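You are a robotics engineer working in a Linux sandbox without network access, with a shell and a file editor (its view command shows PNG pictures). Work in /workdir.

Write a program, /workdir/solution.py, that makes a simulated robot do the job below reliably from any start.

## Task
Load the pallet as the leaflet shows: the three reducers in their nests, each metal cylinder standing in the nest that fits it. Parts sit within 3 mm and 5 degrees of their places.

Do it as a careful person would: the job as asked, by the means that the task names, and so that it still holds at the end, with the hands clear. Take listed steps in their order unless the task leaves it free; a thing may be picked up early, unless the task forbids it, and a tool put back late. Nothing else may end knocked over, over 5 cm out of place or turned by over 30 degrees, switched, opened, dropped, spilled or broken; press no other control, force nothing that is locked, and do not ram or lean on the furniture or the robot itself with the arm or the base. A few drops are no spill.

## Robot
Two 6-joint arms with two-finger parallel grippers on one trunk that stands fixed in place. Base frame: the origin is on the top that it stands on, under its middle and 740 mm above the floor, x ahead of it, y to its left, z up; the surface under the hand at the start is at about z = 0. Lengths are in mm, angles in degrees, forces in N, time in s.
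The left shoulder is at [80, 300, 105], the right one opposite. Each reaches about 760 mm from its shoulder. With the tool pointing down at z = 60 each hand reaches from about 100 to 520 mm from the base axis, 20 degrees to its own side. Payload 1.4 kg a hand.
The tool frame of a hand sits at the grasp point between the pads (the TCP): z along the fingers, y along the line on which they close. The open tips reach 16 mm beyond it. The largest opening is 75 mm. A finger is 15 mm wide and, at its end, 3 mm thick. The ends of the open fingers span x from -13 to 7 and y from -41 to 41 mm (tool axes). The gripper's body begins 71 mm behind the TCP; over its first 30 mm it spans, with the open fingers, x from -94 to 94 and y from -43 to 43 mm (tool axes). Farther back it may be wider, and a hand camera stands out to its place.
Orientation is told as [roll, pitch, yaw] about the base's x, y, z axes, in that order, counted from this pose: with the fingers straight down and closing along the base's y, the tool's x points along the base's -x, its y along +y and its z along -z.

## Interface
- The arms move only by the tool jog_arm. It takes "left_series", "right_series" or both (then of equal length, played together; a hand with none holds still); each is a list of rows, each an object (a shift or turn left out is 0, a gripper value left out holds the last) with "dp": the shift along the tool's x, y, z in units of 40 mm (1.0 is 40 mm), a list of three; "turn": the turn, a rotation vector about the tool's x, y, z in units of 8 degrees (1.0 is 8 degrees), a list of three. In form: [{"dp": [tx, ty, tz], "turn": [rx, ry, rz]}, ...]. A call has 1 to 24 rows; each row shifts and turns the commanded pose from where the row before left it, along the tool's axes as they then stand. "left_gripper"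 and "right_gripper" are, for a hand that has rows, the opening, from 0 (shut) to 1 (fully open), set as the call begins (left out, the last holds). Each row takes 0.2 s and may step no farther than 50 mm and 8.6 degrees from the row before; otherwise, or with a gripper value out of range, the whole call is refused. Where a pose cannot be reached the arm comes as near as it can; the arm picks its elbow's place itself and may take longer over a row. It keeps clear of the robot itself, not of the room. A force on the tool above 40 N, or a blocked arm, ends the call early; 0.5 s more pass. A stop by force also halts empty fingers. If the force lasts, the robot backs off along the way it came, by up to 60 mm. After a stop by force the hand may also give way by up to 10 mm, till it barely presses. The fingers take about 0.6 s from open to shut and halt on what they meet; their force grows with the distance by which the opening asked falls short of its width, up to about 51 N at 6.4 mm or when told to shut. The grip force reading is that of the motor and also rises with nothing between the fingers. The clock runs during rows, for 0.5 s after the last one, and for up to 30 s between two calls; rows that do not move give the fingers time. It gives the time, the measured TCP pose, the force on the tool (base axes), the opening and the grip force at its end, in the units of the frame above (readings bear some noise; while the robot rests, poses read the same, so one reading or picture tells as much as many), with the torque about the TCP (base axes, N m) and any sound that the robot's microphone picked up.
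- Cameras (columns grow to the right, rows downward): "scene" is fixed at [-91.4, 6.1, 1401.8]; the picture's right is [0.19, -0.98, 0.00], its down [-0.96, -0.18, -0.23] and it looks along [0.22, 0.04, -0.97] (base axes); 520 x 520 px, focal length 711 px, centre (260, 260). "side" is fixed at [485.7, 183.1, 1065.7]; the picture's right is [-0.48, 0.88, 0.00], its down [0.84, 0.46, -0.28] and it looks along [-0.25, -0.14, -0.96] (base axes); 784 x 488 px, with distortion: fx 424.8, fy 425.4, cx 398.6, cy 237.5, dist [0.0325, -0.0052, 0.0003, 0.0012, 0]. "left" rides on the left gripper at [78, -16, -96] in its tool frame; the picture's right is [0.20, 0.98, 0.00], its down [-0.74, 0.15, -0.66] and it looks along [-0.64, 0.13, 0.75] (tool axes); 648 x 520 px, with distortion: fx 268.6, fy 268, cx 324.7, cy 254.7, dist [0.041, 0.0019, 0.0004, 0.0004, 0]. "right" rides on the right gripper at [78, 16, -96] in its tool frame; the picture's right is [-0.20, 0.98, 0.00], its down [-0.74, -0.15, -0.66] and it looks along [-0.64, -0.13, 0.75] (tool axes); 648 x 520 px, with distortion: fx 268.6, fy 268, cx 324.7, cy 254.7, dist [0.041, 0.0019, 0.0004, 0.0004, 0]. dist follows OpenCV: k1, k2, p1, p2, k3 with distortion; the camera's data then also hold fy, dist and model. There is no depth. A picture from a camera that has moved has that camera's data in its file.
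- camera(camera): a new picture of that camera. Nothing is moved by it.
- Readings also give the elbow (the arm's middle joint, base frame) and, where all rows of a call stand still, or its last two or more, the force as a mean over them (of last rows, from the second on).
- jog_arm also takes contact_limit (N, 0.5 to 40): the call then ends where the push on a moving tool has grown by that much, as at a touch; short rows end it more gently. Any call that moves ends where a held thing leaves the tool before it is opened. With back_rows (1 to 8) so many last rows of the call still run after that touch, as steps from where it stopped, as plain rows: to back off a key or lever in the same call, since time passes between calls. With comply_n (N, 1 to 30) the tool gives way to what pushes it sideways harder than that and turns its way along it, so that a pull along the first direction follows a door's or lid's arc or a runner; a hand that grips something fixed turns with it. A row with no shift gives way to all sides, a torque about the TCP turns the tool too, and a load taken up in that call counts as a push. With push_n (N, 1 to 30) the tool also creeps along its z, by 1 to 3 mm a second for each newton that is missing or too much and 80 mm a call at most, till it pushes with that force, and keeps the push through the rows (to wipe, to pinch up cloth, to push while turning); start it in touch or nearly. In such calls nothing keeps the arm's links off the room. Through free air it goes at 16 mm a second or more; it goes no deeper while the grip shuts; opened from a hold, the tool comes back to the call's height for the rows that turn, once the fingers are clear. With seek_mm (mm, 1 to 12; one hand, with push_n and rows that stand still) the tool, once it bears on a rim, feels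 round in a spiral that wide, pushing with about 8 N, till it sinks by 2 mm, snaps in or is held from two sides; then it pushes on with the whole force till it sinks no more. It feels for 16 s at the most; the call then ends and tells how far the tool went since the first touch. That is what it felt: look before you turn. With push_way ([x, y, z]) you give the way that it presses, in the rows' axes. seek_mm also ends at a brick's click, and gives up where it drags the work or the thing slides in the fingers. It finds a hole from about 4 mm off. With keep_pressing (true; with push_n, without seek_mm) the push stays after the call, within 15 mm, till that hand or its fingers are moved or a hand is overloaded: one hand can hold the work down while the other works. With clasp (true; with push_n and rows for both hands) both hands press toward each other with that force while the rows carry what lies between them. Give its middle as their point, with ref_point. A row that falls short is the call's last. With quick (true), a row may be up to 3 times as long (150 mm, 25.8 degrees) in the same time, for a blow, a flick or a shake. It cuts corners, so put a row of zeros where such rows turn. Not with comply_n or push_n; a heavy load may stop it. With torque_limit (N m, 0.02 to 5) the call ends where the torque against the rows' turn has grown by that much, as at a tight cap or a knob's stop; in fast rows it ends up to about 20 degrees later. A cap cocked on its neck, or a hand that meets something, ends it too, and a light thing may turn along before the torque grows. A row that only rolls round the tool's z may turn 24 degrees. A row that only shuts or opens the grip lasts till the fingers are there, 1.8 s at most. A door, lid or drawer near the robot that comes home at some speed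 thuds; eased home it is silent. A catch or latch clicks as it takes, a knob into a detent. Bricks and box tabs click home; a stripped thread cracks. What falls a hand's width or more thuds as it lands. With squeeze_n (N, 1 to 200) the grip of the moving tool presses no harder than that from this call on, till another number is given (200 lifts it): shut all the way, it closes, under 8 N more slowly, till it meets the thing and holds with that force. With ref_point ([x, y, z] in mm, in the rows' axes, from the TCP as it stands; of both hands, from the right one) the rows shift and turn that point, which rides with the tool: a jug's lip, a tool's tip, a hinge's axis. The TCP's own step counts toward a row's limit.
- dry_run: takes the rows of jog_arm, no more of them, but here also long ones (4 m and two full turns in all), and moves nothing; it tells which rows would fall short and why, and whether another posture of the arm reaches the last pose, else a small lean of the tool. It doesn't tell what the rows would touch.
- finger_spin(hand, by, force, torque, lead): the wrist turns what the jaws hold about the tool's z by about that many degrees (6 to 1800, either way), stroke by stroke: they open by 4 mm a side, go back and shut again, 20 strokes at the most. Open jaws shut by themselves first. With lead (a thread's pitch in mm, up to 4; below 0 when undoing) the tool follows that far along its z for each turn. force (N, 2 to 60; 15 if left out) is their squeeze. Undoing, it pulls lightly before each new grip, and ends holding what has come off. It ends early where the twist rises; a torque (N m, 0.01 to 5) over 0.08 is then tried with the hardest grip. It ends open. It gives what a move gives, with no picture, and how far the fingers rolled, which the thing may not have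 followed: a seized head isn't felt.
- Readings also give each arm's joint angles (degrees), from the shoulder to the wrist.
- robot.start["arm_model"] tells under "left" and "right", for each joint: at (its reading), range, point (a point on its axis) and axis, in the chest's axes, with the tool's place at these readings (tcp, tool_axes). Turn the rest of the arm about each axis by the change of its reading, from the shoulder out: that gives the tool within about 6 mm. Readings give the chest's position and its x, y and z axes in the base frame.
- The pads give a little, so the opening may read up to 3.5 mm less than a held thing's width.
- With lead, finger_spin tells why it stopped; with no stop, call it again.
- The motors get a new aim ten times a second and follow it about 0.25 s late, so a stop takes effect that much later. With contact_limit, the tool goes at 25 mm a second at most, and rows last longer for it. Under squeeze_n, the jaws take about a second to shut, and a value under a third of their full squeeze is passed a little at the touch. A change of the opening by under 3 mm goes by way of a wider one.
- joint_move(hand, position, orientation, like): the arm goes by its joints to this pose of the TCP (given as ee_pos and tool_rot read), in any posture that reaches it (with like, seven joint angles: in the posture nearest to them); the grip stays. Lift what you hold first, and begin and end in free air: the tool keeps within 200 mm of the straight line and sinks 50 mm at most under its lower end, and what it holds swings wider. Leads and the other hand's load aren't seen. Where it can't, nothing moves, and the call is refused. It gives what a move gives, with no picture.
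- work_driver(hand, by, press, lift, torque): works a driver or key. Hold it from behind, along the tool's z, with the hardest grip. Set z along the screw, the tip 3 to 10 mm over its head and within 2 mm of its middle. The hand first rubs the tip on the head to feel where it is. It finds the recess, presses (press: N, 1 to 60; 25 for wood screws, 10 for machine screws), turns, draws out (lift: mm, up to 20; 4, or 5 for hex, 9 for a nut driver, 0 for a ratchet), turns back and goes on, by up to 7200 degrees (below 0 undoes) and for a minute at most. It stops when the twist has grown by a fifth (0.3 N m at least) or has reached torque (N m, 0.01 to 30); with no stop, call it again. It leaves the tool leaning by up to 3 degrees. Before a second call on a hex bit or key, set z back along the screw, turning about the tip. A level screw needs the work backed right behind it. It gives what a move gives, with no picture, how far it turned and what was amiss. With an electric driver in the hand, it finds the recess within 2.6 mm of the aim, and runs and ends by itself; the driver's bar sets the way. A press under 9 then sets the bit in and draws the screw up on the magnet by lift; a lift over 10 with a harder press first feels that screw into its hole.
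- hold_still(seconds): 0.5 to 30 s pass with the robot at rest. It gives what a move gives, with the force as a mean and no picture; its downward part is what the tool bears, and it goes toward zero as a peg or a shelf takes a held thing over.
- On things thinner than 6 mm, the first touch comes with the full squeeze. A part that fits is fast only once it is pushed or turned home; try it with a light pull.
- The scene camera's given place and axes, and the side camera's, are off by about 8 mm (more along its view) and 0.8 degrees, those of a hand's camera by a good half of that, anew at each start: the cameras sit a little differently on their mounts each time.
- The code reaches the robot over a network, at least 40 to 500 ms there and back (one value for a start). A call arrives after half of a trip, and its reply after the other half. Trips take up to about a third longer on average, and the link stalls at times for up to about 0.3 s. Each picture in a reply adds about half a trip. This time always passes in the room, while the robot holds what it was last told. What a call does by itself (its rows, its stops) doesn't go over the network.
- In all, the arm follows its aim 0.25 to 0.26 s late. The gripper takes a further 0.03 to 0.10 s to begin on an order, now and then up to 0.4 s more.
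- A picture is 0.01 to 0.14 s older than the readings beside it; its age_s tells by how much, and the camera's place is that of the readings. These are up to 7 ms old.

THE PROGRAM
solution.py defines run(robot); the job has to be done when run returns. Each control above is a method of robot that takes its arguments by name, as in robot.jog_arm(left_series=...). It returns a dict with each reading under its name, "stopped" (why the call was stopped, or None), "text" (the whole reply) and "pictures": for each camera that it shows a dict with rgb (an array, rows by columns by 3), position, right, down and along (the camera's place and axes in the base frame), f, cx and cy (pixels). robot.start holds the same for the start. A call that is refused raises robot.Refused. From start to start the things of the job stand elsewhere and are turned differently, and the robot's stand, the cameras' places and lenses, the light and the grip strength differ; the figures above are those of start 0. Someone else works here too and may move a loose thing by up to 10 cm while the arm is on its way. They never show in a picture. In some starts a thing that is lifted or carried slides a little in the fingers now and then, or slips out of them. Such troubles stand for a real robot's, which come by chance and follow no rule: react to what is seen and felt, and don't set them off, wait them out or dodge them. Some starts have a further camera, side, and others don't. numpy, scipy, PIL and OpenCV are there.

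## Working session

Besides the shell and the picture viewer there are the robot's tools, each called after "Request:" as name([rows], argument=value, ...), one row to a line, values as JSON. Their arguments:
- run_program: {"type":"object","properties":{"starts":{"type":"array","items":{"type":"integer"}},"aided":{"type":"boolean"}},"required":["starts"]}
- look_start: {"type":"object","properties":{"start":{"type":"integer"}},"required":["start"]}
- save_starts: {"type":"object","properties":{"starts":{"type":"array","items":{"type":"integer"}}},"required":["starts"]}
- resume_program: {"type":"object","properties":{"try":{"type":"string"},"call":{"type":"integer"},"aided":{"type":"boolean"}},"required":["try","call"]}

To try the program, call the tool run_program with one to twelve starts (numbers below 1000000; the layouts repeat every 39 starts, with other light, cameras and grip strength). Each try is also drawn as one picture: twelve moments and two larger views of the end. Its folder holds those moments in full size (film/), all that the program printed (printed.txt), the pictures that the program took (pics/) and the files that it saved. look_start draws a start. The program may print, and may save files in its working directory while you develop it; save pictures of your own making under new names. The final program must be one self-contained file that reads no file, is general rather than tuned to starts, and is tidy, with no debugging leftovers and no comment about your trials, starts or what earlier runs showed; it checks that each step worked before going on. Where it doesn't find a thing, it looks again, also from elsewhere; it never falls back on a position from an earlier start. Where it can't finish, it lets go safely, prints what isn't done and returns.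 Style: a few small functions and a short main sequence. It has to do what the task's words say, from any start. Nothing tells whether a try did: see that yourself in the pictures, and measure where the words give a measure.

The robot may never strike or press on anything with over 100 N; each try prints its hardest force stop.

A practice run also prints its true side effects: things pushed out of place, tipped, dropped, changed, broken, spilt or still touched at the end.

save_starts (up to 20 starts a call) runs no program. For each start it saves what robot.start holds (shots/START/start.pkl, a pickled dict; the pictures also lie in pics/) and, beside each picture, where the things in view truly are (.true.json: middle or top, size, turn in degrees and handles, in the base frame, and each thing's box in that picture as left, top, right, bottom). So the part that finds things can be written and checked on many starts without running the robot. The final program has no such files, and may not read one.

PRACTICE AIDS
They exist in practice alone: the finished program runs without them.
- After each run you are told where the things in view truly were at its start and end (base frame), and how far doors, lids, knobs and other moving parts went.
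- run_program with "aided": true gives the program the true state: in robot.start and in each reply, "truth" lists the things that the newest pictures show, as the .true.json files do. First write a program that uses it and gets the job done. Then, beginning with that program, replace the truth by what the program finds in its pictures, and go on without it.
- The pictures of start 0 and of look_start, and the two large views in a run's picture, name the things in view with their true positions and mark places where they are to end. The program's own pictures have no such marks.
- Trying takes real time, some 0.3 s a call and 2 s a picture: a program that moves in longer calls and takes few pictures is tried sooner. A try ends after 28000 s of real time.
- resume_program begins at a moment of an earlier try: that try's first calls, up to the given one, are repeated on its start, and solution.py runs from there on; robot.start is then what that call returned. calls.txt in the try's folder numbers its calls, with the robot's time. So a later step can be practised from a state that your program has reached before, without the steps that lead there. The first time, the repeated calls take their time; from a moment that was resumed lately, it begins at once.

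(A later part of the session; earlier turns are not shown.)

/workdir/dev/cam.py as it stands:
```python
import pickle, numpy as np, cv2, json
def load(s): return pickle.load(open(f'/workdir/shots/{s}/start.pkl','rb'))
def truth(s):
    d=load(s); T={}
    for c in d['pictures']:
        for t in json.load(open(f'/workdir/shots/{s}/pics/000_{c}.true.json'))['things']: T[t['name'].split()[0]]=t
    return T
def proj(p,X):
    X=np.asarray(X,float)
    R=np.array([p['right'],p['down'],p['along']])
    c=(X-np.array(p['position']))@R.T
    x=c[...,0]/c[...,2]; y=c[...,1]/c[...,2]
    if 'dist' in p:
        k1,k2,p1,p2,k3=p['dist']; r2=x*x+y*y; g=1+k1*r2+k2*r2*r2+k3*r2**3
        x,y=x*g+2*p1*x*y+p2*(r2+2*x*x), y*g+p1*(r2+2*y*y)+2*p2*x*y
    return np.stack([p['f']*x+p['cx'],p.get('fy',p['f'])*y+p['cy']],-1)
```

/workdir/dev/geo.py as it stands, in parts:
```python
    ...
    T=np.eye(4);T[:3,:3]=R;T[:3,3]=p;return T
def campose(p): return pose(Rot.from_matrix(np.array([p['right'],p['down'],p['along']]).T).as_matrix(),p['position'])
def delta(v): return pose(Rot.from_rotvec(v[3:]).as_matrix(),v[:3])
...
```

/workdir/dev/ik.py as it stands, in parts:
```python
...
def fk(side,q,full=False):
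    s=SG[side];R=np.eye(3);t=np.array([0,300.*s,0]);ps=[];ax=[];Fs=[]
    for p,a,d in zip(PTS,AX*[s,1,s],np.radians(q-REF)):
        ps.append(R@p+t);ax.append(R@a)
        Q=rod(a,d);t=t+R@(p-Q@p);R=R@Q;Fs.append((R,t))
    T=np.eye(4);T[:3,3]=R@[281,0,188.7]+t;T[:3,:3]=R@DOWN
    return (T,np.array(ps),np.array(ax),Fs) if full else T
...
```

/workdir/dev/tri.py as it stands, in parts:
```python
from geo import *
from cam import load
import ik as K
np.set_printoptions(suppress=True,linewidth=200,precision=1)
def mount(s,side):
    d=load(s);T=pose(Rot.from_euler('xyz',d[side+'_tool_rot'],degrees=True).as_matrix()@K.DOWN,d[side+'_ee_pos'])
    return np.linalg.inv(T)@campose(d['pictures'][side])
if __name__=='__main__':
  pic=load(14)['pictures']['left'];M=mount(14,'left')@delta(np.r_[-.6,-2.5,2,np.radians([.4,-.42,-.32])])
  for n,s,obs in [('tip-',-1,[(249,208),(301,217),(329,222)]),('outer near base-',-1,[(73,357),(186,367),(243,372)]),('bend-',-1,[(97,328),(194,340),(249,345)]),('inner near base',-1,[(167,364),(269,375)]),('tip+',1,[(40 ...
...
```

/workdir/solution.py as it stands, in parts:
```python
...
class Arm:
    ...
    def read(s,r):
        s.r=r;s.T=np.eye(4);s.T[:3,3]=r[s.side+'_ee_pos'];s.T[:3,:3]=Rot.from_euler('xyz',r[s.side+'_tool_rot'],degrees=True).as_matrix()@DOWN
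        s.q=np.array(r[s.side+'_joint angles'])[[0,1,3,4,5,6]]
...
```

View /workdir/view/a.png

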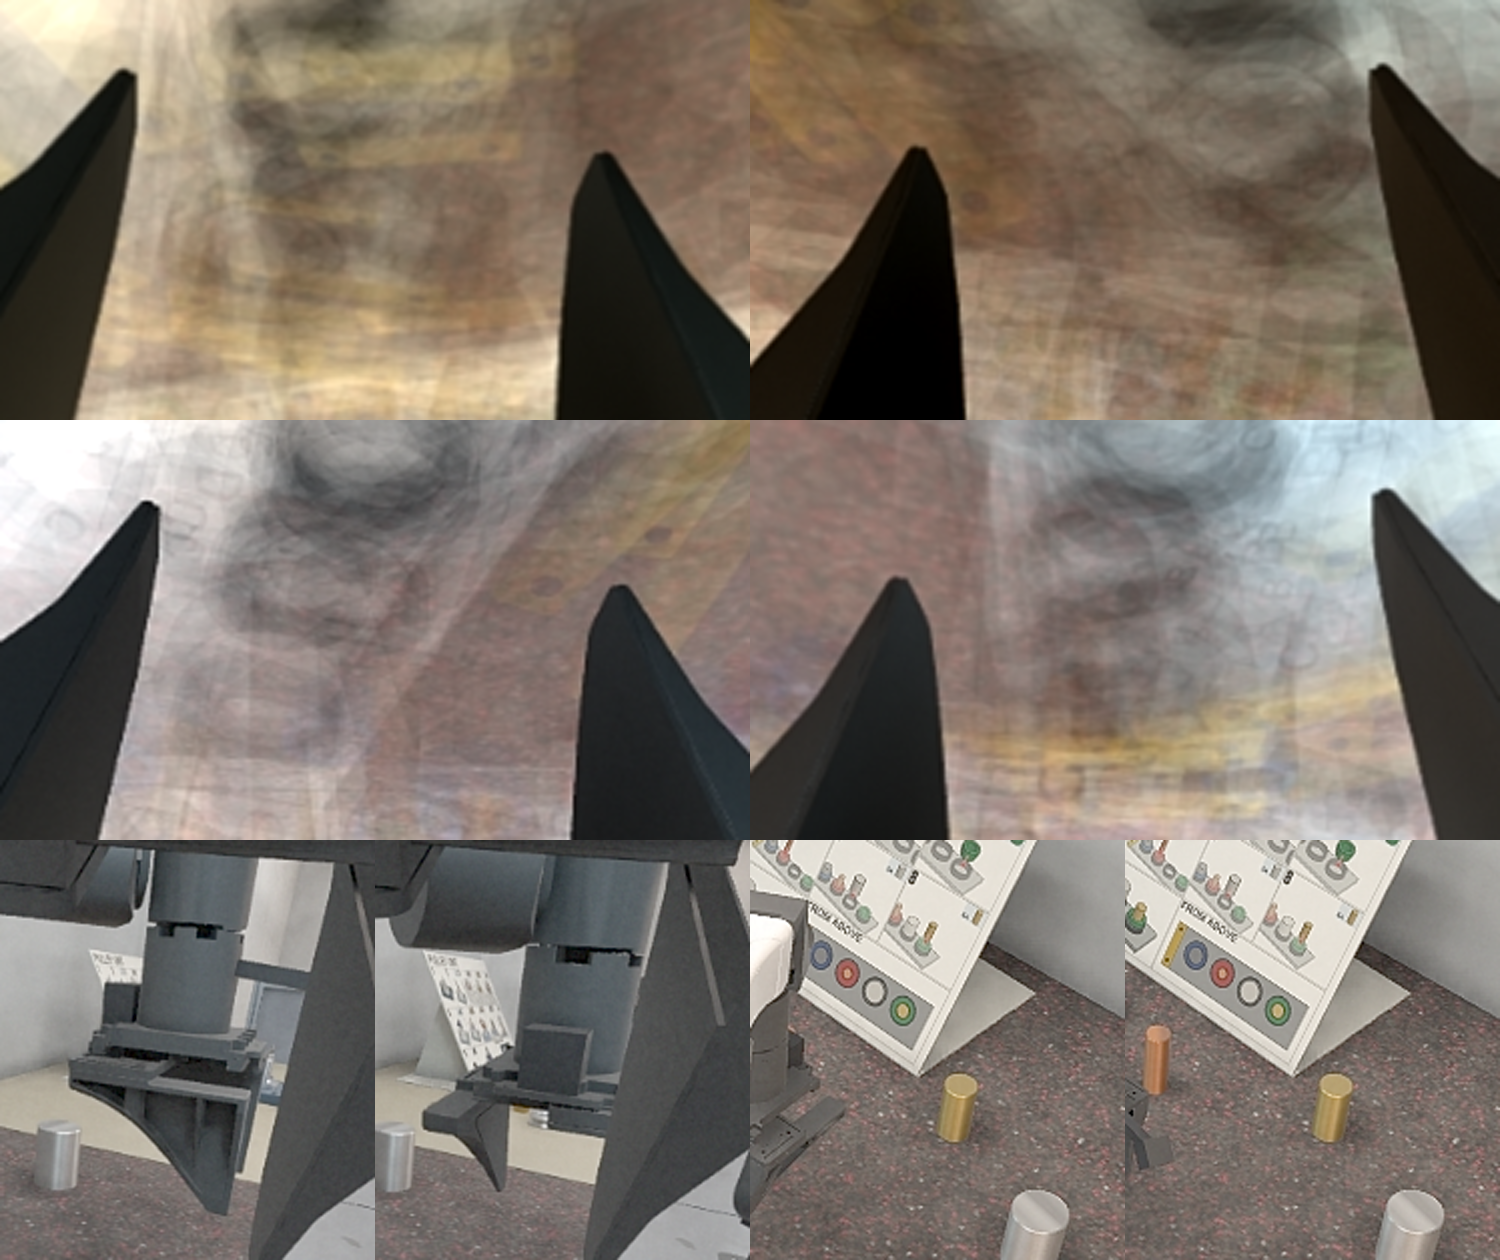

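```bash
cd /workdir; mkdir -p src
cat > src/10_geometry.py <<'E'
"""Loads the pallet as its leaflet shows.

Both hand cameras are first calibrated on the pallet's nests. Each part is then found by its outline and
colour, gripped, lined up over its nest by sight, lowered in and checked. Lengths are in mm, angles in degrees.
"""
from dataclasses import dataclass

import cv2
import numpy as np
from scipy.ndimage import map_coordinates, maximum_filter
from scipy.optimize import least_squares
from scipy.spatial.transform import Rotation

inv, norm = np.linalg.inv, np.linalg.norm


# ---------------------------------------------------------------- poses

def pose(position=(0, 0, 0), turn=(0, 0, 0)):
    """The 4 x 4 pose with this position and rotation vector."""
    result = np.eye(4)
    result[:3, :3] = cv2.Rodrigues(np.radians(np.asarray(turn, float)))[0]
    result[:3, 3] = position
    return result


def flat_pose(x, y, yaw=0.0, z=0.0):
    return pose((x, y, z), (0, 0, yaw))


def rotation_vector(frame):
    return Rotation.from_matrix(frame[:3, :3]).as_rotvec(degrees=True)


def apply(frame, points):
    return np.asarray(points) @ frame[:3, :3].T + frame[:3, 3]


def bearing(vector):
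    return np.degrees(np.arctan2(vector[1], vector[0]))


def unit(vectors):
    return vectors / (norm(vectors, axis=-1, keepdims=True) + 1e-9)


def wrapped(angle):
    return (angle + 180) % 360 - 180


# ---------------------------------------------------------------- the arms' kinematics

SIDES = {"left": 1, "right": -1}
FINGERS_DOWN = np.diag([-1.0, 1, -1, 1])
LOWEST = np.array([-148, -88, 2, -88, 2, -118.0])
HIGHEST = np.array([173, 118, 175, 88, 178, 118.0])
SHOULDER_OUT, UPPER_ARM, FOREARM, WRIST_DROP = 20.0, 264.0, (245.0, 60.0), 74.0
WRIST_IN_TOOL = np.array([-44.0, 0, -166.3])


def arm_base(side):
    return np.array([60.0, 300.0 * SIDES[side], 105.0])


def tool_pose(position, yaw, tilt):
    """Fingers down, turned by yaw, and leaning so that they point ahead by tilt."""
    return pose(position, (0, 0, yaw)) @ pose(turn=(0, -tilt, 0)) @ FINGERS_DOWN


def links(side, joints):
    """The frames of shoulder, elbow, forearm's end, wrist and tool."""
    sign = SIDES[side]
    shoulder = pose(arm_base(side), (0, 0, -sign * joints[0])) @ pose((SHOULDER_OUT, 0, 0), (0, joints[1], 0))
    elbow = shoulder @ pose((0, 0, UPPER_ARM), (0, joints[2] - 90, 0))
    forearm = elbow @ pose((FOREARM[0], 0, FOREARM[1]), (0, joints[3] - 90, 0))
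    wrist = forearm @ pose((0, 0, -WRIST_DROP), (sign * (joints[4] - 90), 0, 0))
    tool = wrist @ pose(turn=(0, 0, sign * joints[5])) @ FINGERS_DOWN @ pose(-WRIST_IN_TOOL)
    return shoulder, elbow, forearm, wrist, tool


def forward(side, joints):
    return links(side, joints)[-1]


def inverse(side, tool):
    """The joint angles for a tool pose; they are NaN where it is too far away."""
    sign = SIDES[side]
    wrist = apply(tool, WRIST_IN_TOOL) - arm_base(side)
    swing = bearing(wrist)
    in_plane = flat_pose(0, 0, -swing) @ tool
    pitch, lean = np.arctan2(-in_plane[0, 2], -in_plane[2, 2]), np.degrees(np.arcsin(in_plane[1, 2]))
    roll = bearing((pose(turn=(-lean, 0, 0)) @ pose(turn=(0, -np.degrees(pitch), 0)) @ in_plane @ FINGERS_DOWN)[:, 0])
    out = norm(wrist[:2]) - SHOULDER_OUT + WRIST_DROP * np.sin(pitch)
    up = wrist[2] + WRIST_DROP * np.cos(pitch)
    forearm = np.hypot(*FOREARM)
    cosine = (out ** 2 + up ** 2 - UPPER_ARM ** 2 - forearm ** 2) / (2 * UPPER_ARM * forearm)
    if abs(cosine) > 1:
        return np.full(6, np.nan)
    bend = np.arccos(cosine)
    shoulder = np.degrees(np.arctan2(out, up) - np.arctan2(forearm * np.sin(bend), UPPER_ARM + forearm * cosine))
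    elbow = np.degrees(bend + np.arctan2(FOREARM[1], FOREARM[0]))
    return np.array([-sign * swing, shoulder, elbow, np.degrees(pitch) + 180 - shoulder - elbow,
                     90 + sign * lean, sign * roll])


def joint_room(joints):
    """How far the joints are from their stops and the elbow from being straight; negative if out of reach."""
    if np.isnan(joints).any():
        return -90.0
    return min((joints - LOWEST).min(), (HIGHEST - joints).min(), (joints[2] - 24) / 2)


E
cat > src/20_shapes.py <<'E'
# ---------------------------------------------------------------- the things of the job
# A tube is (x, y, inner radius, outer radius, bottom, top) in its thing's frame, whose origin is on the table.
# An outline is an array of edge points, each with its place, its tangent and the way out of the material.

UP = np.array([0, 0, 1.0])
PLATE_TOP, NEST_TOP, NEST_BORE, NEST_RADIUS, CHAMFER = 8.0, 26.0, 25.7, 33.4, 2.0
PLATE_LENGTH, PLATE_WIDTH, BAR_WIDTH, BAR_TOP = 385.0, 109.4, 24.0, 32.0
NESTS = {letter: np.array([-116.5 + 83 * i, 8.0, PLATE_TOP]) for i, letter in enumerate("ABCD")}
LEAFLET_WIDTH, LEAFLET_DEPTH, LEAFLET_HEIGHT, LEAFLET_LEAN = 420.0, 193.0, 265.0, 138.0


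@dataclass(frozen=True)
class Part:
    name: str
    nest: str
    radius: float
    height: float
    hue: tuple = None    # from, to; None for grey metal
    bore: float = 0.0    # radius of a reducer's hole

    @property
    def tubes(self):
        top, radius, bore = self.height, self.radius, self.bore
        if bore:
            return np.array([(0, 0, bore, 24, 0, 1), (0, 0, bore, 25, 1, 18), (0, 0, bore, radius, 18, top - CHAMFER),
                             (0, 0, bore + CHAMFER, radius, top - CHAMFER, top)])
        return np.array([(0, 0, 0, radius - 1, 0, 1), (0, 0, 0, radius, 1, top - 1), (0, 0, 0, radius - 1, top - 1, top)])


# In the order of the leaflet's steps; nest A is the one beside the yellow bar.
PARTS = [Part("blue reducer", "A", 29, 32, (195, 250), bore=20.7),
         Part("red reducer", "B", 29, 32, (-20, 12), bore=13.2),
         Part("green reducer", "D", 29, 32, (105, 170), bore=16.7),
         Part("steel cylinder", "A", 20, 58),
         Part("copper cylinder", "B", 12.5, 75, (10, 32)),
         Part("aluminium cylinder", "C", 25, 70),
         Part("brass cylinder", "D", 16, 65, (32, 62))]
NEST_TUBES = np.array([(x, y, NEST_BORE + widened, NEST_RADIUS, bottom, top) for x, y, _ in NESTS.values()
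                       for widened, bottom, top in ((0, PLATE_TOP, NEST_TOP - CHAMFER),
                                                    (CHAMFER, NEST_TOP - CHAMFER, NEST_TOP))])


def circle(centre, radius, outward=(1, 1), count=48, span=360):
    """A level arc around the x axis' direction; outward gives the way out as (radial, up)."""
    angles = np.radians((np.arange(count) + 0.5) / count * span - span / 2)
    radial = np.c_[np.cos(angles), np.sin(angles), np.zeros(count)]
    return np.stack([centre + radius * radial, np.cross(UP, radial), outward[0] * radial + outward[1] * UP], 1)


def segment(start, end, outward, count):
    start, end = np.array(start, float), np.array(end, float)
    places = start + (np.arange(count)[:, None] + 0.5) / count * (end - start)
    return np.stack(np.broadcast_arrays(places, unit(end - start), np.array(outward, float)), 1)


def crosses(points, eye, tubes, since=0.0):
    """Which lines from these points to the eye pass through a tube; since < 0 prolongs them behind the points."""
    x, y, inner, outer, bottom, top = np.reshape(tubes, (-1, 6)).T[:, :, None]
    dx, dy, dz = (eye - points).T + 1e-9
    x, y = points[:, 0] - x, points[:, 1] - y
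    ends = (bottom - points[:, 2]) / dz, (top - points[:, 2]) / dz
    first, last = np.maximum(np.minimum(*ends), since), np.minimum(np.maximum(*ends), 1)
    nearest = np.clip(-(x * dx + y * dy) / (dx ** 2 + dy ** 2), first, last)
    at_first, at_last, least = (np.hypot(x + t * dx, y + t * dy) for t in (first, last, nearest))
    return ((first < last) & (least < outer) & (np.maximum(at_first, at_last) > inner)).any(0)


def silhouette(tubes, eye):
    """The edges at which these tubes stand out against what is behind them."""
    edges = []
    for x, y, inner, outer, bottom, top in tubes:
        for radius, outward in ((outer, 1), (inner, -1))[:2 if inner else 1]:
            edges += [circle((x, y, bottom), radius, (outward, -1)), circle((x, y, top), radius, (outward, 1))]
        to_eye = eye[:2] - (x, y)
        if norm(to_eye) > outer and top - bottom > 5:
            for turn in np.array([-1, 1]) * np.arccos(outer / norm(to_eye)) + np.radians(bearing(to_eye)):
                out = np.array([np.cos(turn), np.sin(turn), 0])
                edges.append(segment(outer * out + (x, y, bottom), outer * out + (x, y, top), out, int(top - bottom) // 4))
    edges = np.concatenate(edges)
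    return edges[~crosses(edges[:, 0] + 0.05 * edges[:, 2], eye, tubes, since=-1)]


def pallet_outline(eye):
    """The nests' silhouettes, the plate's far edges and the bar's foot, all pointing to their brighter side."""
    end, half, bar = PLATE_LENGTH / 2, PLATE_WIDTH / 2, BAR_WIDTH - PLATE_LENGTH / 2
    edges = [silhouette(NEST_TUBES, eye)]
    for y in (-half, half):
        if eye[1] * np.sign(y) < half:
            edges.append(segment((bar, y, PLATE_TOP), (end, y, PLATE_TOP), (0, -np.sign(y), 0), 40))
    if eye[0] < end:
        edges.append(segment((end, -half, PLATE_TOP), (end, half, PLATE_TOP), (-1, 0, 0), 12))
    if eye[0] > bar:
        edges.append(segment((bar, -half, PLATE_TOP), (bar, half, PLATE_TOP), (1, 0, 0), 12))
    edges = np.concatenate(edges)
    return edges[~crosses(edges[:, 0] + 0.05 * edges[:, 2] + 0.1 * UP, eye, NEST_TUBES)]


# The finger's cross-sections in the tool frame: z, x of its front edge, thickness. Its back edge is straight.
FINGER_BACK = 7.0
FINGER = np.array([(16, 1, 2), (10, -5, 3), (0, -9, 5), (-10, -14, 7), (-25, -24, 12), (-52, -65, 24), (-71, -94, 24)], float)


def finger_corners(width, sign):
    """The four corners of each cross-section of one finger."""
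    return np.array([[(x, sign * (width / 2 + y), z) for x in (FINGER_BACK, front) for y in (0, thickness)]
                     for z, front, thickness in FINGER])


def finger_outline(width):
    edges = []
    for sign in (-1, 1):
        corners = finger_corners(width, sign)
        edges.append(segment(corners[0, 0], corners[0, 1], (1, 0, 1), 3))
        for near, far in zip(corners[:4], corners[1:5]):
            edges += [segment(near[1], far[1], (0, sign, 0), 6), segment(near[2], far[2], (0, -sign, 0), 6)]
    return np.concatenate(edges)


E
cat > src/30_view.py <<'E'
# ---------------------------------------------------------------- pictures

@dataclass
class Fit:
    frame: np.ndarray     # the pose at which the outline lies on the picture's edges
    share: float          # how much of the visible outline found its edge
    count: int            # how many of its points did
    weight: np.ndarray    # information matrix of a small shift and turn of that pose


def camera_pose(picture):
    frame = pose(picture["position"])
    axes = np.array([picture["right"], picture["down"], picture["along"]])
    frame[:3, :3] = Rotation.from_matrix(axes.T).as_matrix()
    return frame


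class View:
    """An undistorted picture, the pose of its camera and a mask of what the robot itself hides in it."""

    def __init__(self, picture):
        self.focal = np.array([picture["f"], picture.get("fy", picture["f"])])
        self.centre = np.array([picture["cx"], picture["cy"]])
        matrix = np.array([[self.focal[0], 0, self.centre[0]], [0, self.focal[1], self.centre[1]], [0, 0, 1]])
        distortion = np.array(picture.get("dist", np.zeros(5)), float)
        rgb = np.asarray(picture["rgb"], np.float32)
        self.image = cv2.GaussianBlur(cv2.undistort(rgb, matrix, distortion), (0, 0), 0.6)
        inside = cv2.undistort(np.ones(rgb.shape[:2], np.uint8), matrix, distortion)
        self.hidden = 1 - cv2.erode(inside, np.ones((7, 7)), borderValue=0)
        self.pose = camera_pose(picture)

    @property
    def eye(self):
        return self.pose[:3, 3]

    def pixels(self, points):
        local = apply(inv(self.pose), points)
        depth = np.maximum(local[..., 2:], 1e-3)
        return np.clip(local[..., :2] / depth * self.focal + self.centre, -1e4, 1e4)

    def sample(self, layer, pixels):
        """The layer's values at the nearest pixels; the picture's border stands for all beyond it."""
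        index = np.rint(pixels).astype(int)
        return layer[index[..., 1].clip(0, layer.shape[0] - 1), index[..., 0].clip(0, layer.shape[1] - 1)]

    def hide(self, corners, margin=3):
        """Masks the convex body with these corners."""
        corners = np.reshape(corners, (-1, 3))
        corners = corners[apply(inv(self.pose), corners)[:, 2] > 15]
        if len(corners) > 2:
            hull = cv2.convexHull(self.pixels(corners).astype(np.int32))
            cv2.fillConvexPoly(self.hidden, hull, 1)
            cv2.polylines(self.hidden, [hull], True, 1, 2 * margin + 1)

    def project(self, edges):
        """Pixels and outward normals of an outline given in the base frame."""
        pixels = self.pixels(edges[..., 0, :])
        along = unit(self.pixels(edges[..., 0, :] + 0.1 * edges[..., 1, :]) - pixels)
        normals = along[..., ::-1] * (-1, 1)
        outward = self.pixels(edges[..., 0, :] + 0.1 * edges[..., 2, :]) - pixels
        return pixels, normals * np.where((outward * normals).sum(-1, keepdims=True) < 0, -1, 1)

    def edge_field(self, blur):
        """Each pixel's edge direction as a doubled angle, near 1 in size on clean edges of any contrast."""
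        shade = np.log(self.image + 25)
        gradient = cv2.Sobel(shade, -1, 1, 0, scale=1 / 8) + 1j * cv2.Sobel(shade, -1, 0, 1, scale=1 / 8)
        square = (gradient ** 2).mean(2)
        layers = cv2.GaussianBlur(np.dstack([square.real, square.imag, (abs(gradient) ** 2).mean(2)]), (0, 0), 1)
        field = cv2.GaussianBlur(layers[..., :2] / (layers[..., 2:] + 0.02 ** 2), (0, 0), blur)
        return (field[..., 0] + 1j * field[..., 1]) * (1 - self.hidden)

    def agreement(self, field, edges):
        """For each point of an outline, how well the picture's edges run along it, and whether it is in view."""
        pixels = self.pixels(edges[..., 0, :])
        along = unit(self.pixels(edges[..., 0, :] + edges[..., 1, :]) - pixels)
        agrees = -(self.sample(field, pixels) * (along[..., 0] - 1j * along[..., 1]) ** 2).real
        return agrees, self.sample(self.hidden, pixels) == 0

    def nearest_edges(self, pixels, normals, reach, signed):
        """How far along each normal the best edge lies, and its contrast. Signed edges get brighter outward."""
        steps = np.arange(-reach - 1, reach + 1.1, 0.5)
        across = normals[:, None, None, ::-1] * (-1, 1) * np.arange(-2, 3)[:, None]
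        places = pixels[:, None, None] + normals[:, None, None] * steps[:, None, None] + across
        profile = np.stack([map_coordinates(layer, [places[..., 1], places[..., 0]], order=1, mode="nearest").mean(2)
                            for layer in np.moveaxis(self.image, 2, 0)], -1)
        slope, steps = profile[:, 2:] - profile[:, :-2], steps[1:-1]
        slope = slope.mean(2) if signed else norm(slope, axis=2) / np.sqrt(3)
        peaks = (slope[:, 1:-1] >= slope[:, :-2]) & (slope[:, 1:-1] >= slope[:, 2:])
        best = np.argmax(peaks * slope[:, 1:-1] * np.exp(-(steps[1:-1] / reach) ** 2), 1) + 1
        before, peak, after = (slope[np.arange(len(best)), best + i] for i in (-1, 0, 1))
        shift = np.clip((before - after) / np.minimum(before - 2 * peak + after, -1e-6) / 4, -0.5, 0.5)
        return steps[best] + shift, peak * peaks.any(1)

    def fit(self, outline, frame, doubt, pivot=None, reaches=(6, 4, 3, 2, 2), signed=False, in_front=()):
        """Moves a thing from frame till its outline lies on the picture's edges.

        outline gives the edges for an eye in the thing's frame. doubt tells how far frame may be off, as shifts
        along and turns about the axes of pivot. in_front lists tubes in the base frame that may hide it.
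        """
        pivot = frame if pivot is None else pivot
        doubt, change = np.array(doubt, float), np.zeros(6)

        def moved(by):
            return pivot @ pose(by[:3], by[3:]) @ inv(pivot) @ frame

        for reach in reaches:
            local = outline(apply(inv(moved(change)), self.eye))
            edges = placed(moved(change), local)
            pixels, normals = self.project(edges)
            seen = (self.sample(self.hidden, pixels) == 0) & ~crosses(edges[:, 0], self.eye, in_front)
            if seen.sum() < 12:
                return Fit(frame, 0.0, 0, np.zeros((6, 6)))
            points, pixels, normals = local[seen, 0], pixels[seen], normals[seen]
            offsets, contrast = self.nearest_edges(pixels, normals, reach, signed)
            slopes = np.stack([((self.pixels(apply(moved(change + 0.01 * step), points)) - pixels) * normals).sum(1)
                               for step in np.eye(6)], 1) / 0.01
            step, misses = np.zeros(6), offsets
            for scale in np.geomspace(reach, max(reach / 5, 0.5), 6):
                weights = np.clip((contrast - 2) / 6, 0, 1) / (1 + (misses / scale) ** 2) ** 2 / max(scale, 0.7) ** 2
                weight = slopes.T * weights @ slopes
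                step = np.linalg.solve(weight + np.diag(doubt ** -2), slopes.T @ (weights * offsets) - change / doubt ** 2)
                misses = offsets - slopes @ step
            change += step
        found = (abs(misses) < 0.8) & (contrast > 3)
        return Fit(moved(change), found.mean(), found.sum(), weight)


def placed(frame, edges):
    result = edges @ frame[:3, :3].T
    result[..., 0, :] += frame[:3, 3]
    return result


E
cat > dev/build.sh <<'E'
cd /workdir; cat src/*.py > solution.py
E
cat > dev/sol.py <<'E'
import glob as _g
exec(compile(''.join(open(f).read() for f in sorted(_g.glob('/workdir/src/*.py'))),'/workdir/solution.py','exec'))
import pickle
np.set_printoptions(suppress=True,linewidth=200,precision=2)
def overlay(view,edges,im=None,sc=1,col=(0,255,0)):
    if im is None: im=cv2.resize((255*(view.image[:,:,::-1].clip(0,255)/255)**.7).astype(np.uint8),None,fx=sc,fy=sc,interpolation=cv2.INTER_CUBIC)
    px=view.pixels(edges[:,0]);hid=view.sample(view.hidden,px)
    for p,h in zip(px,hid): cv2.circle(im,(int((p[0]+.5)*sc),int((p[1]+.5)*sc)),1 if sc>1 else 0,(0,0,255) if h else col,-1)
    return im
def sheet(ims,cols,name='a'):
    H=max(i.shape[0] for i in ims);W=max(i.shape[1] for i in ims)
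    ims=[cv2.copyMakeBorder(i,0,H-i.shape[0],0,W-i.shape[1],0) for i in ims]
    while len(ims)%cols: ims.append(ims[0]*0)
    cv2.imwrite(f'/workdir/view/{name}.png',np.vstack([np.hstack(ims[i:i+cols]) for i in range(0,len(ims),cols)]))
E
cat > dev/fing.py <<'E'
import sol
from sol import *
import ik as K
from tri import mount
q=np.array([20,25,75,70,80,30.]);print(abs(forward('right',q)-K.fk('right',q)).max(),inverse('right',forward('right',q)),inverse('left',forward('left',q)))
V=[]
for s in (7,1,14):
    L,_=pickle.load(open(f'/workdir/runs/005_start{s}/log.pkl','rb'))
    for side in SIDES:
        P=[e['pic'] for e in L if e['kind']=='pic' and e['side']==side]
        v=View({**P[0],'rgb':np.mean([p['rgb'] for p in P],0)});v.pose=mount(s,side);V.append([v,np.eye(4),75.1])
for it in range(8):
    M=[]
    for e in V:
        v,F,w=e;f=v.fit(lambda eye:finger_outline(w),np.eye(4) if it==0 else F,[5,5,5,.4,.4,.4],reaches=(14,10,6,4) if it==0 else (3,2),signed=True);F=e[1]=f.frame
        px,n=v.project(placed(F,finger_outline(w)));o,c=v.nearest_edges(px,n,5,True);M.append((px+o[:,None]*n,n))
    F0=sol.FINGER.copy()
    def f(x):
        sol.FINGER[:5,1:]=F0[:5,1:]+x[:10].reshape(5,2);r=[]
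        for k,(v,F,w) in enumerate(V):
            G=F@pose(x[10+6*k:13+6*k],x[13+6*k:16+6*k])
            r+=[((v.pixels(placed(G,finger_outline(w))[:,0])-M[k][0])*M[k][1]).sum(1),rotation_vector(G)/.4*.3,G[:3,3]/5*.3]
        return np.concatenate(r)
    r=least_squares(f,np.zeros(46),loss='cauchy',f_scale=.5);f(r.x)
    for k,e in enumerate(V):e[1]=e[1]@pose(r.x[10+6*k:13+6*k],r.x[13+6*k:16+6*k])
print(sol.FINGER,np.median(abs(r.fun)))
for v,F,w in V:
    D=inv(v.pose)@inv(F)@v.pose;print(D[:3,3],rotation_vector(D),F[:3,3])
sheet([overlay(v,placed(F,finger_outline(w)),sc=3)[540:1000,560:1400] for v,F,w in V[:2]],2)
E
cd dev; python3 fing.py
```

```text
1.1368683772161603e-13 [20. 25. 75. 70. 80. 30.] [20. 25. 75. 70. 80. 30.]
[[ 16.    7.3  -0.1]
 [ 10.   -8.5   2.9]
 [  0.  -16.9   4.6]
 [-10.  -23.7   6.2]
 [-25.  -33.7  11.3]
 [-52.  -65.   24. ]
 [-71.  -94.   24. ]] 0.15306410705323303
[0.6 1.3 2.2] [ 0.2  0.2 -0.3] [ 1.9 -1.4 -1. ]
[-4.1  3.2 -2.1] [-0.3 -0.1  0.4] [0.7 4.5 4.1]
[-1.3 -4.3  4.8] [-0.   0.5 -0.4] [-0.   0.2 -6.4]
[-3.3 -1.9 -9.1] [ 0.2 -0.1  0.5] [-8.3  2.   5.3]
[-1.7 -0.5  1.1] [ 0.3 -0.1 -0.6] [ 0.2  2.  -1.6]
[-2.4  0.7  4. ] [-0.1 -0.3  0.6] [ 2.7  3.6 -2.4]
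```

View /workdir/view/a.png

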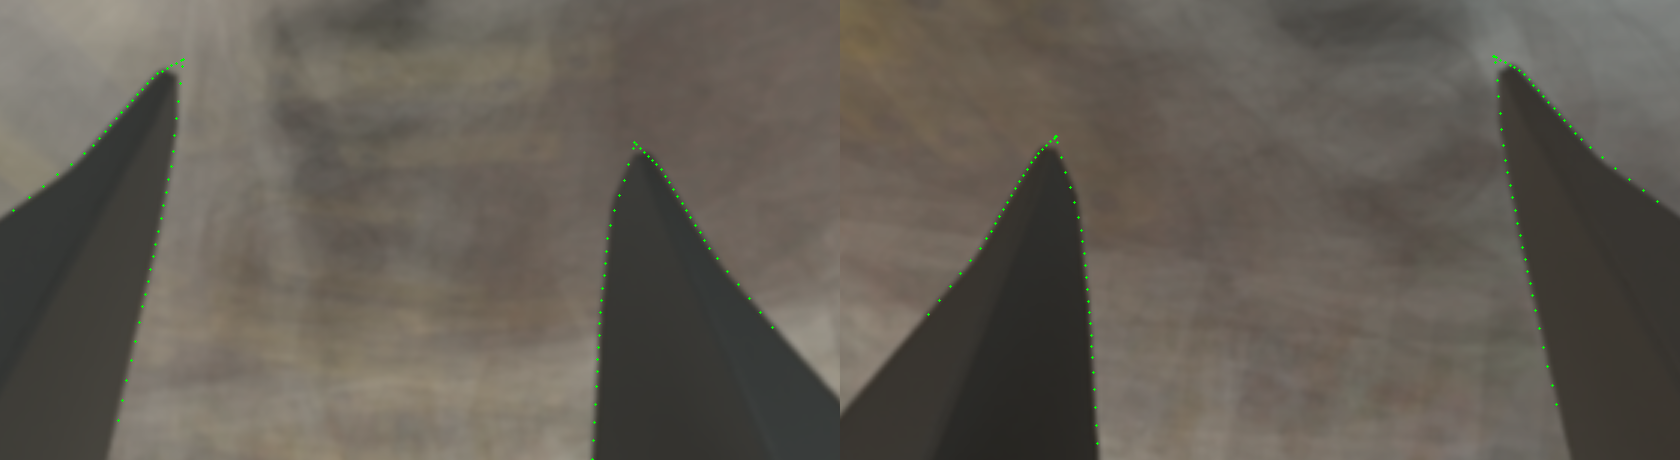

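```bash
cd /workdir/dev; python3 - <<'E'
s=open('fing.py').read()
s=s.replace("V=[]\n","V=[]\nsol.FINGER[:5,1:]=[(2,2),(-5,3),(-14,4.5),(-22,6),(-32,11)]\n")
s=s.replace("sol.FINGER[:5,1:]=F0[:5,1:]+x[:10].reshape(5,2);r=[]","sol.FINGER[:5,1:]=F0[:5,1:]+x[:10].reshape(5,2);r=[];sol.FINGER[0,2]=1.8")
s=s.replace("((v.pixels(placed(G,finger_outline(w))[:,0])-M[k][0])*M[k][1]).sum(1)","((v.pixels(placed(G,finger_outline(w))[:,0])-M[k][0])*M[k][1]).sum(1)*np.tile(np.r_[[4]*3,[1]*48],2)").replace("loss='cauchy',f_scale=.5","loss='soft_l1'")
open('fing.py','w').write(s)
E
python3 fing.py
```

```text
1.1368683772161603e-13 [20. 25. 75. 70. 80. 30.] [20. 25. 75. 70. 80. 30.]
[[ 16.   -5.6   1.8]
 [ 10.  -11.    3.3]
 [  0.  -19.1   5.1]
 [-10.  -25.5   6.9]
 [-25.  -35.3  12.8]
 [-52.  -65.   24. ]
 [-71.  -94.   24. ]] 0.2812233161401044
[-8.2 -2.7  4.9] [-1.3  3.5 -2. ] [ 3.1  0.2 -3.7]
[-5.3  1.2  0.5] [-0.2  0.4  0.1] [0.6 4.8 0.7]
[ 1.  -6.2  7.1] [ 0.1 -0.3  0.3] [-0.3 -0.3 -9.6]
[ 8.2 -6.  -6.4] [-1.4 -4.2  3. ] [-6.9 -0.   3.1]
[-0.5 -2.3  3.6] [ 0.5 -0.6 -0.3] [ 0.1  1.7 -5. ]
[-3.4 -1.2  6.6] [0.1 0.1 0.3] [ 2.6  3.9 -5.8]
```

```bash
cd /workdir; python3 - <<'E'
p='src/30_view.py';s=open(p).read()
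s=s.replace('''    def nearest_edges(''','''    def search(self, outline, frame, pivot, ranges, blur):
        """The pose near frame at which the outline agrees best; ranges lists the shifts and turns about pivot to try."""
        changes = np.stack(np.meshgrid(*ranges), -1).reshape(-1, 6)
        frames = np.array([pivot @ pose(by[:3], by[3:]) @ inv(pivot) @ frame for by in changes])
        edges, field = outline(apply(inv(frame), self.eye)), self.edge_field(blur)
        return frames[np.argmax([self.agreement(field, placed(tried, edges))[0].sum() for tried in frames])]

    def nearest_edges(''')
open(p,'w').write(s)
p='src/20_shapes.py';s=open(p).read()
s=s.replace("[(16, 1, 2), (10, -5, 3), (0, -9, 5), (-10, -14, 7), (-25, -24, 12), (-52, -65, 24), (-71, -94, 24)]","[(16, -5, 1.8), (10, -11, 3.3), (0, -19, 5.1), (-10, -25.5, 6.9), (-25, -35.3, 12.8),\n                   (-52, -65, 24), (-71, -94, 24)]")
open(p,'w').write(s)
E
cd dev; python3 - <<'E'
s=open('fing.py').read()
s=s.replace("sol.FINGER[:5,1:]=[(2,2),(-5,3),(-14,4.5),(-22,6),(-32,11)]\n","")
s=s.replace("V.append([v,np.eye(4),75.1])","V.append([v,srch(v),75.1])").replace("np.eye(4) if it==0 else F","F").replace("(14,10,6,4)","(5,4,3)")
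s=s.replace("V=[]\n","V=[]\ndef srch(v): return v.search(lambda e:finger_outline(75.1),np.eye(4),v.pose,[np.arange(-10,11,2),np.arange(-10,11,2),np.arange(-15,16,5),0,0,0],2)\n",1)
s+='''
from cam import load
for side in SIDES:
    R=[]
    for s in range(40):
        v=View(load(s)['pictures'][side]);v.pose=mount(s,side);f=v.fit(lambda e:finger_outline(75.1),srch(v),[5,5,5,.4,.4,.4],reaches=(5,4,3,2),signed=True);R.append(np.r_[f.frame[:3,3],f.share])
    R=np.array(R);k=R[:,3]>.7;print(side,k.sum(),R[k].mean(0),R[k].std(0),abs(R[k]).max(0))
'''
open('fing.py','w').write(s)
E
python3 fing.py
```

```text
1.1368683772161603e-13 [20. 25. 75. 70. 80. 30.] [20. 25. 75. 70. 80. 30.]
[[ 16.   -7.9   1.8]
 [ 10.  -13.6   2.9]
 [  0.  -21.5   4.6]
 [-10.  -28.1   6.3]
 [-25.  -38.4  12.2]
 [-52.  -65.   24. ]
 [-71.  -94.   24. ]] 0.1348769943376758
[3.  0.2 6.3] [ 0.8 -0.8  0.1] [ 2.7 -2.  -5.6]
[-5.7  1.9  2.2] [0.2 0.6 0.1] [ 1.5  4.9 -0.6]
[ 1.6 -5.3  8.7] [ 0.6 -0.6  0.2] [  0.7  -0.5 -10.9]
[-5.9 -2.6 -4.8] [ 0.9  0.8 -0.1] [-7.4  2.6  0.6]
[ 0.1 -1.5  5.2] [ 1.  -0.9 -0.3] [ 1.   1.5 -6.2]
[-3.9 -0.4  8.2] [0.5 0.3 0.3] [ 3.5  4.  -7.1]
left 12 [ 0.5 -0.  -4.1  0.8] [4.1 3.  3.7 0.1] [6.8 5.3 9.9 0.9]
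right 38 [ 0.8  0.4 -3.6  0.9] [4.4 2.8 4.3 0.1] [ 9.5  7.  14.   1. ]
```

```bash
cd /workdir; python3 - <<'E'
import re
p='src/20_shapes.py';s=open(p).read()
s=re.sub(r"FINGER_BACK = 7.0\nFINGER = .*?float\)\n","FINGER_BACK, FINGER_TIP = 7.7, 16.0\nFINGER = np.array([(12.3, -7.2, 1.8), (6.3, -12.9, 2.9), (-3.7, -20.8, 4.6), (-13.7, -27.4, 6.3), (-28.7, -37.7, 12.2),\n                   (-52, -68, 24), (-71, -94, 24)])\n",s,flags=re.S)
open(p,'w').write(s)
E
cd dev; cat > parts.py <<'E'
from sol import *
from cam import truth
from scipy.optimize import minimize
def hide_hand(v,T,w=75.1):
    for sg in (-1,1):
        c=apply(T,finger_corners(w,sg))
        for a in range(len(c)-1):v.hide(c[a:a+2],6)
def load_views(run,s,sel):
    L=pickle.load(open(f'/workdir/runs/{run}/log.pkl','rb'));return [L[i] for i in sel]
tr=truth(0);L=pickle.load(open('/workdir/runs/004_start0/log.pkl','rb'))
ims=[]
for name,i in (('green',9),('red',9),('blue',12),('blue',11),('steel',16),('brass',16),('copper',17),('aluminium',18)):
    P=[p for p in PARTS if p.name.startswith(name)][0];e=L[i];v=View(e['pic']);T=np.eye(4);T[:3,:3]=e['R'];T[:3,3]=e['p'];hide_hand(v,T)
    F=flat_pose(*tr[name]['centre'][:2]);out=lambda eye:silhouette(P.tubes,eye)
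    F=v.search(out,F,v.pose,[0,0,[-15,0,15],np.arange(-8,8.1,.7),np.arange(-8,8.1,.7),0],1.5)
    f=v.fit(out,F,[15,15,15,4,4,.01],reaches=(6,6,4,3,2,2))
    def tubes(x):
        if P.bore:
            b,rb,zf,cb,ct=x;return np.array([(0,0,b,rb-cb,0,1.5),(0,0,b,rb,1.5,zf),(0,0,b,29,zf,30),(0,0,b+ct,29,30,32)])
        r,h=P.radius,P.height;return np.array([(0,0,0,r-x[0],0,1),(0,0,0,r,1,h-1),(0,0,0,r-x[1],h-1,h)])
    def cost(x):
        o=lambda eye:silhouette(tubes(x),eye);g=v.fit(o,f.frame,[15,15,15,4,4,.01],reaches=(3,2,2))
        px,n=v.project(placed(g.frame,o(apply(inv(g.frame),v.eye))));k=v.sample(v.hidden,px)==0
        d,c=v.nearest_edges(px[k],n[k],3,False);return np.average(np.minimum(abs(d),1),weights=np.minimum(c,10))
    x=np.array([P.bore,25,18,1,2.]) if P.bore else np.array([1.,1.])
    for st in (1,.5,.25):
      for rep in range(2):
        for j in range(len(x)):
            C=[x+np.eye(len(x))[j]*st*k for k in (0,-1,1)];x=C[np.argmin([cost(c)+1e-3*k for k,c in enumerate(C)])]
    o=lambda eye:silhouette(tubes(x),eye);g=v.fit(o,f.frame,[15,15,15,4,4,.01],reaches=(3,2,2))
    print(name,x,round(cost(x),2),round(f.share,2),round(g.share,2),g.frame[:3,3],rotation_vector(g.frame))
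    c=(v.pixels(apply(g.frame,[0,0,P.height/2]))*3).astype(int)+240;im=cv2.copyMakeBorder(overlay(v,placed(g.frame,o(apply(inv(g.frame),v.eye))),sc=3),240,240,240,240,0)
    ims.append(im[c[1]-220:c[1]+220,c[0]-220:c[0]+220])
sheet(ims,4)
E
python3 parts.py
```

```text
green [15.7 25.  18.5  2.   1. ] 0.16 0.95 1.0 [467.79 103.64  -1.58] [-1.46  0.05 -0.82]
red [13.2  25.   18.75  1.5   2.  ] 0.18 0.93 0.95 [504.31 273.9   -6.62] [-0.93  0.14  1.35]
blue [20.7  25.   17.5   0.75  2.  ] 0.21 0.92 0.92 [325.44 482.35  -1.55] [-0.38 -0.19  0.32]
blue [20.45 25.   18.5   1.    0.5 ] 0.15 0.98 0.98 [325.67 480.69  -2.39] [ 0.62 -1.41  0.31]
steel [0.5 1. ] 0.24 0.82 0.83 [ 414.11 -202.27    2.52] [ 1.46  1.51 -0.22]
brass [0. 1.] 0.13 0.97 0.97 [ 399.94 -106.02    6.52] [2.23 0.38 0.28]
copper [0.5 0. ] 0.24 0.88 0.9 [ 250.15 -105.01    4.9 ] [1.58 1.96 0.27]
aluminium [0.  0.5] 0.17 0.94 0.96 [ 163.03 -226.67    5.63] [1.33 1.87 0.33]
```

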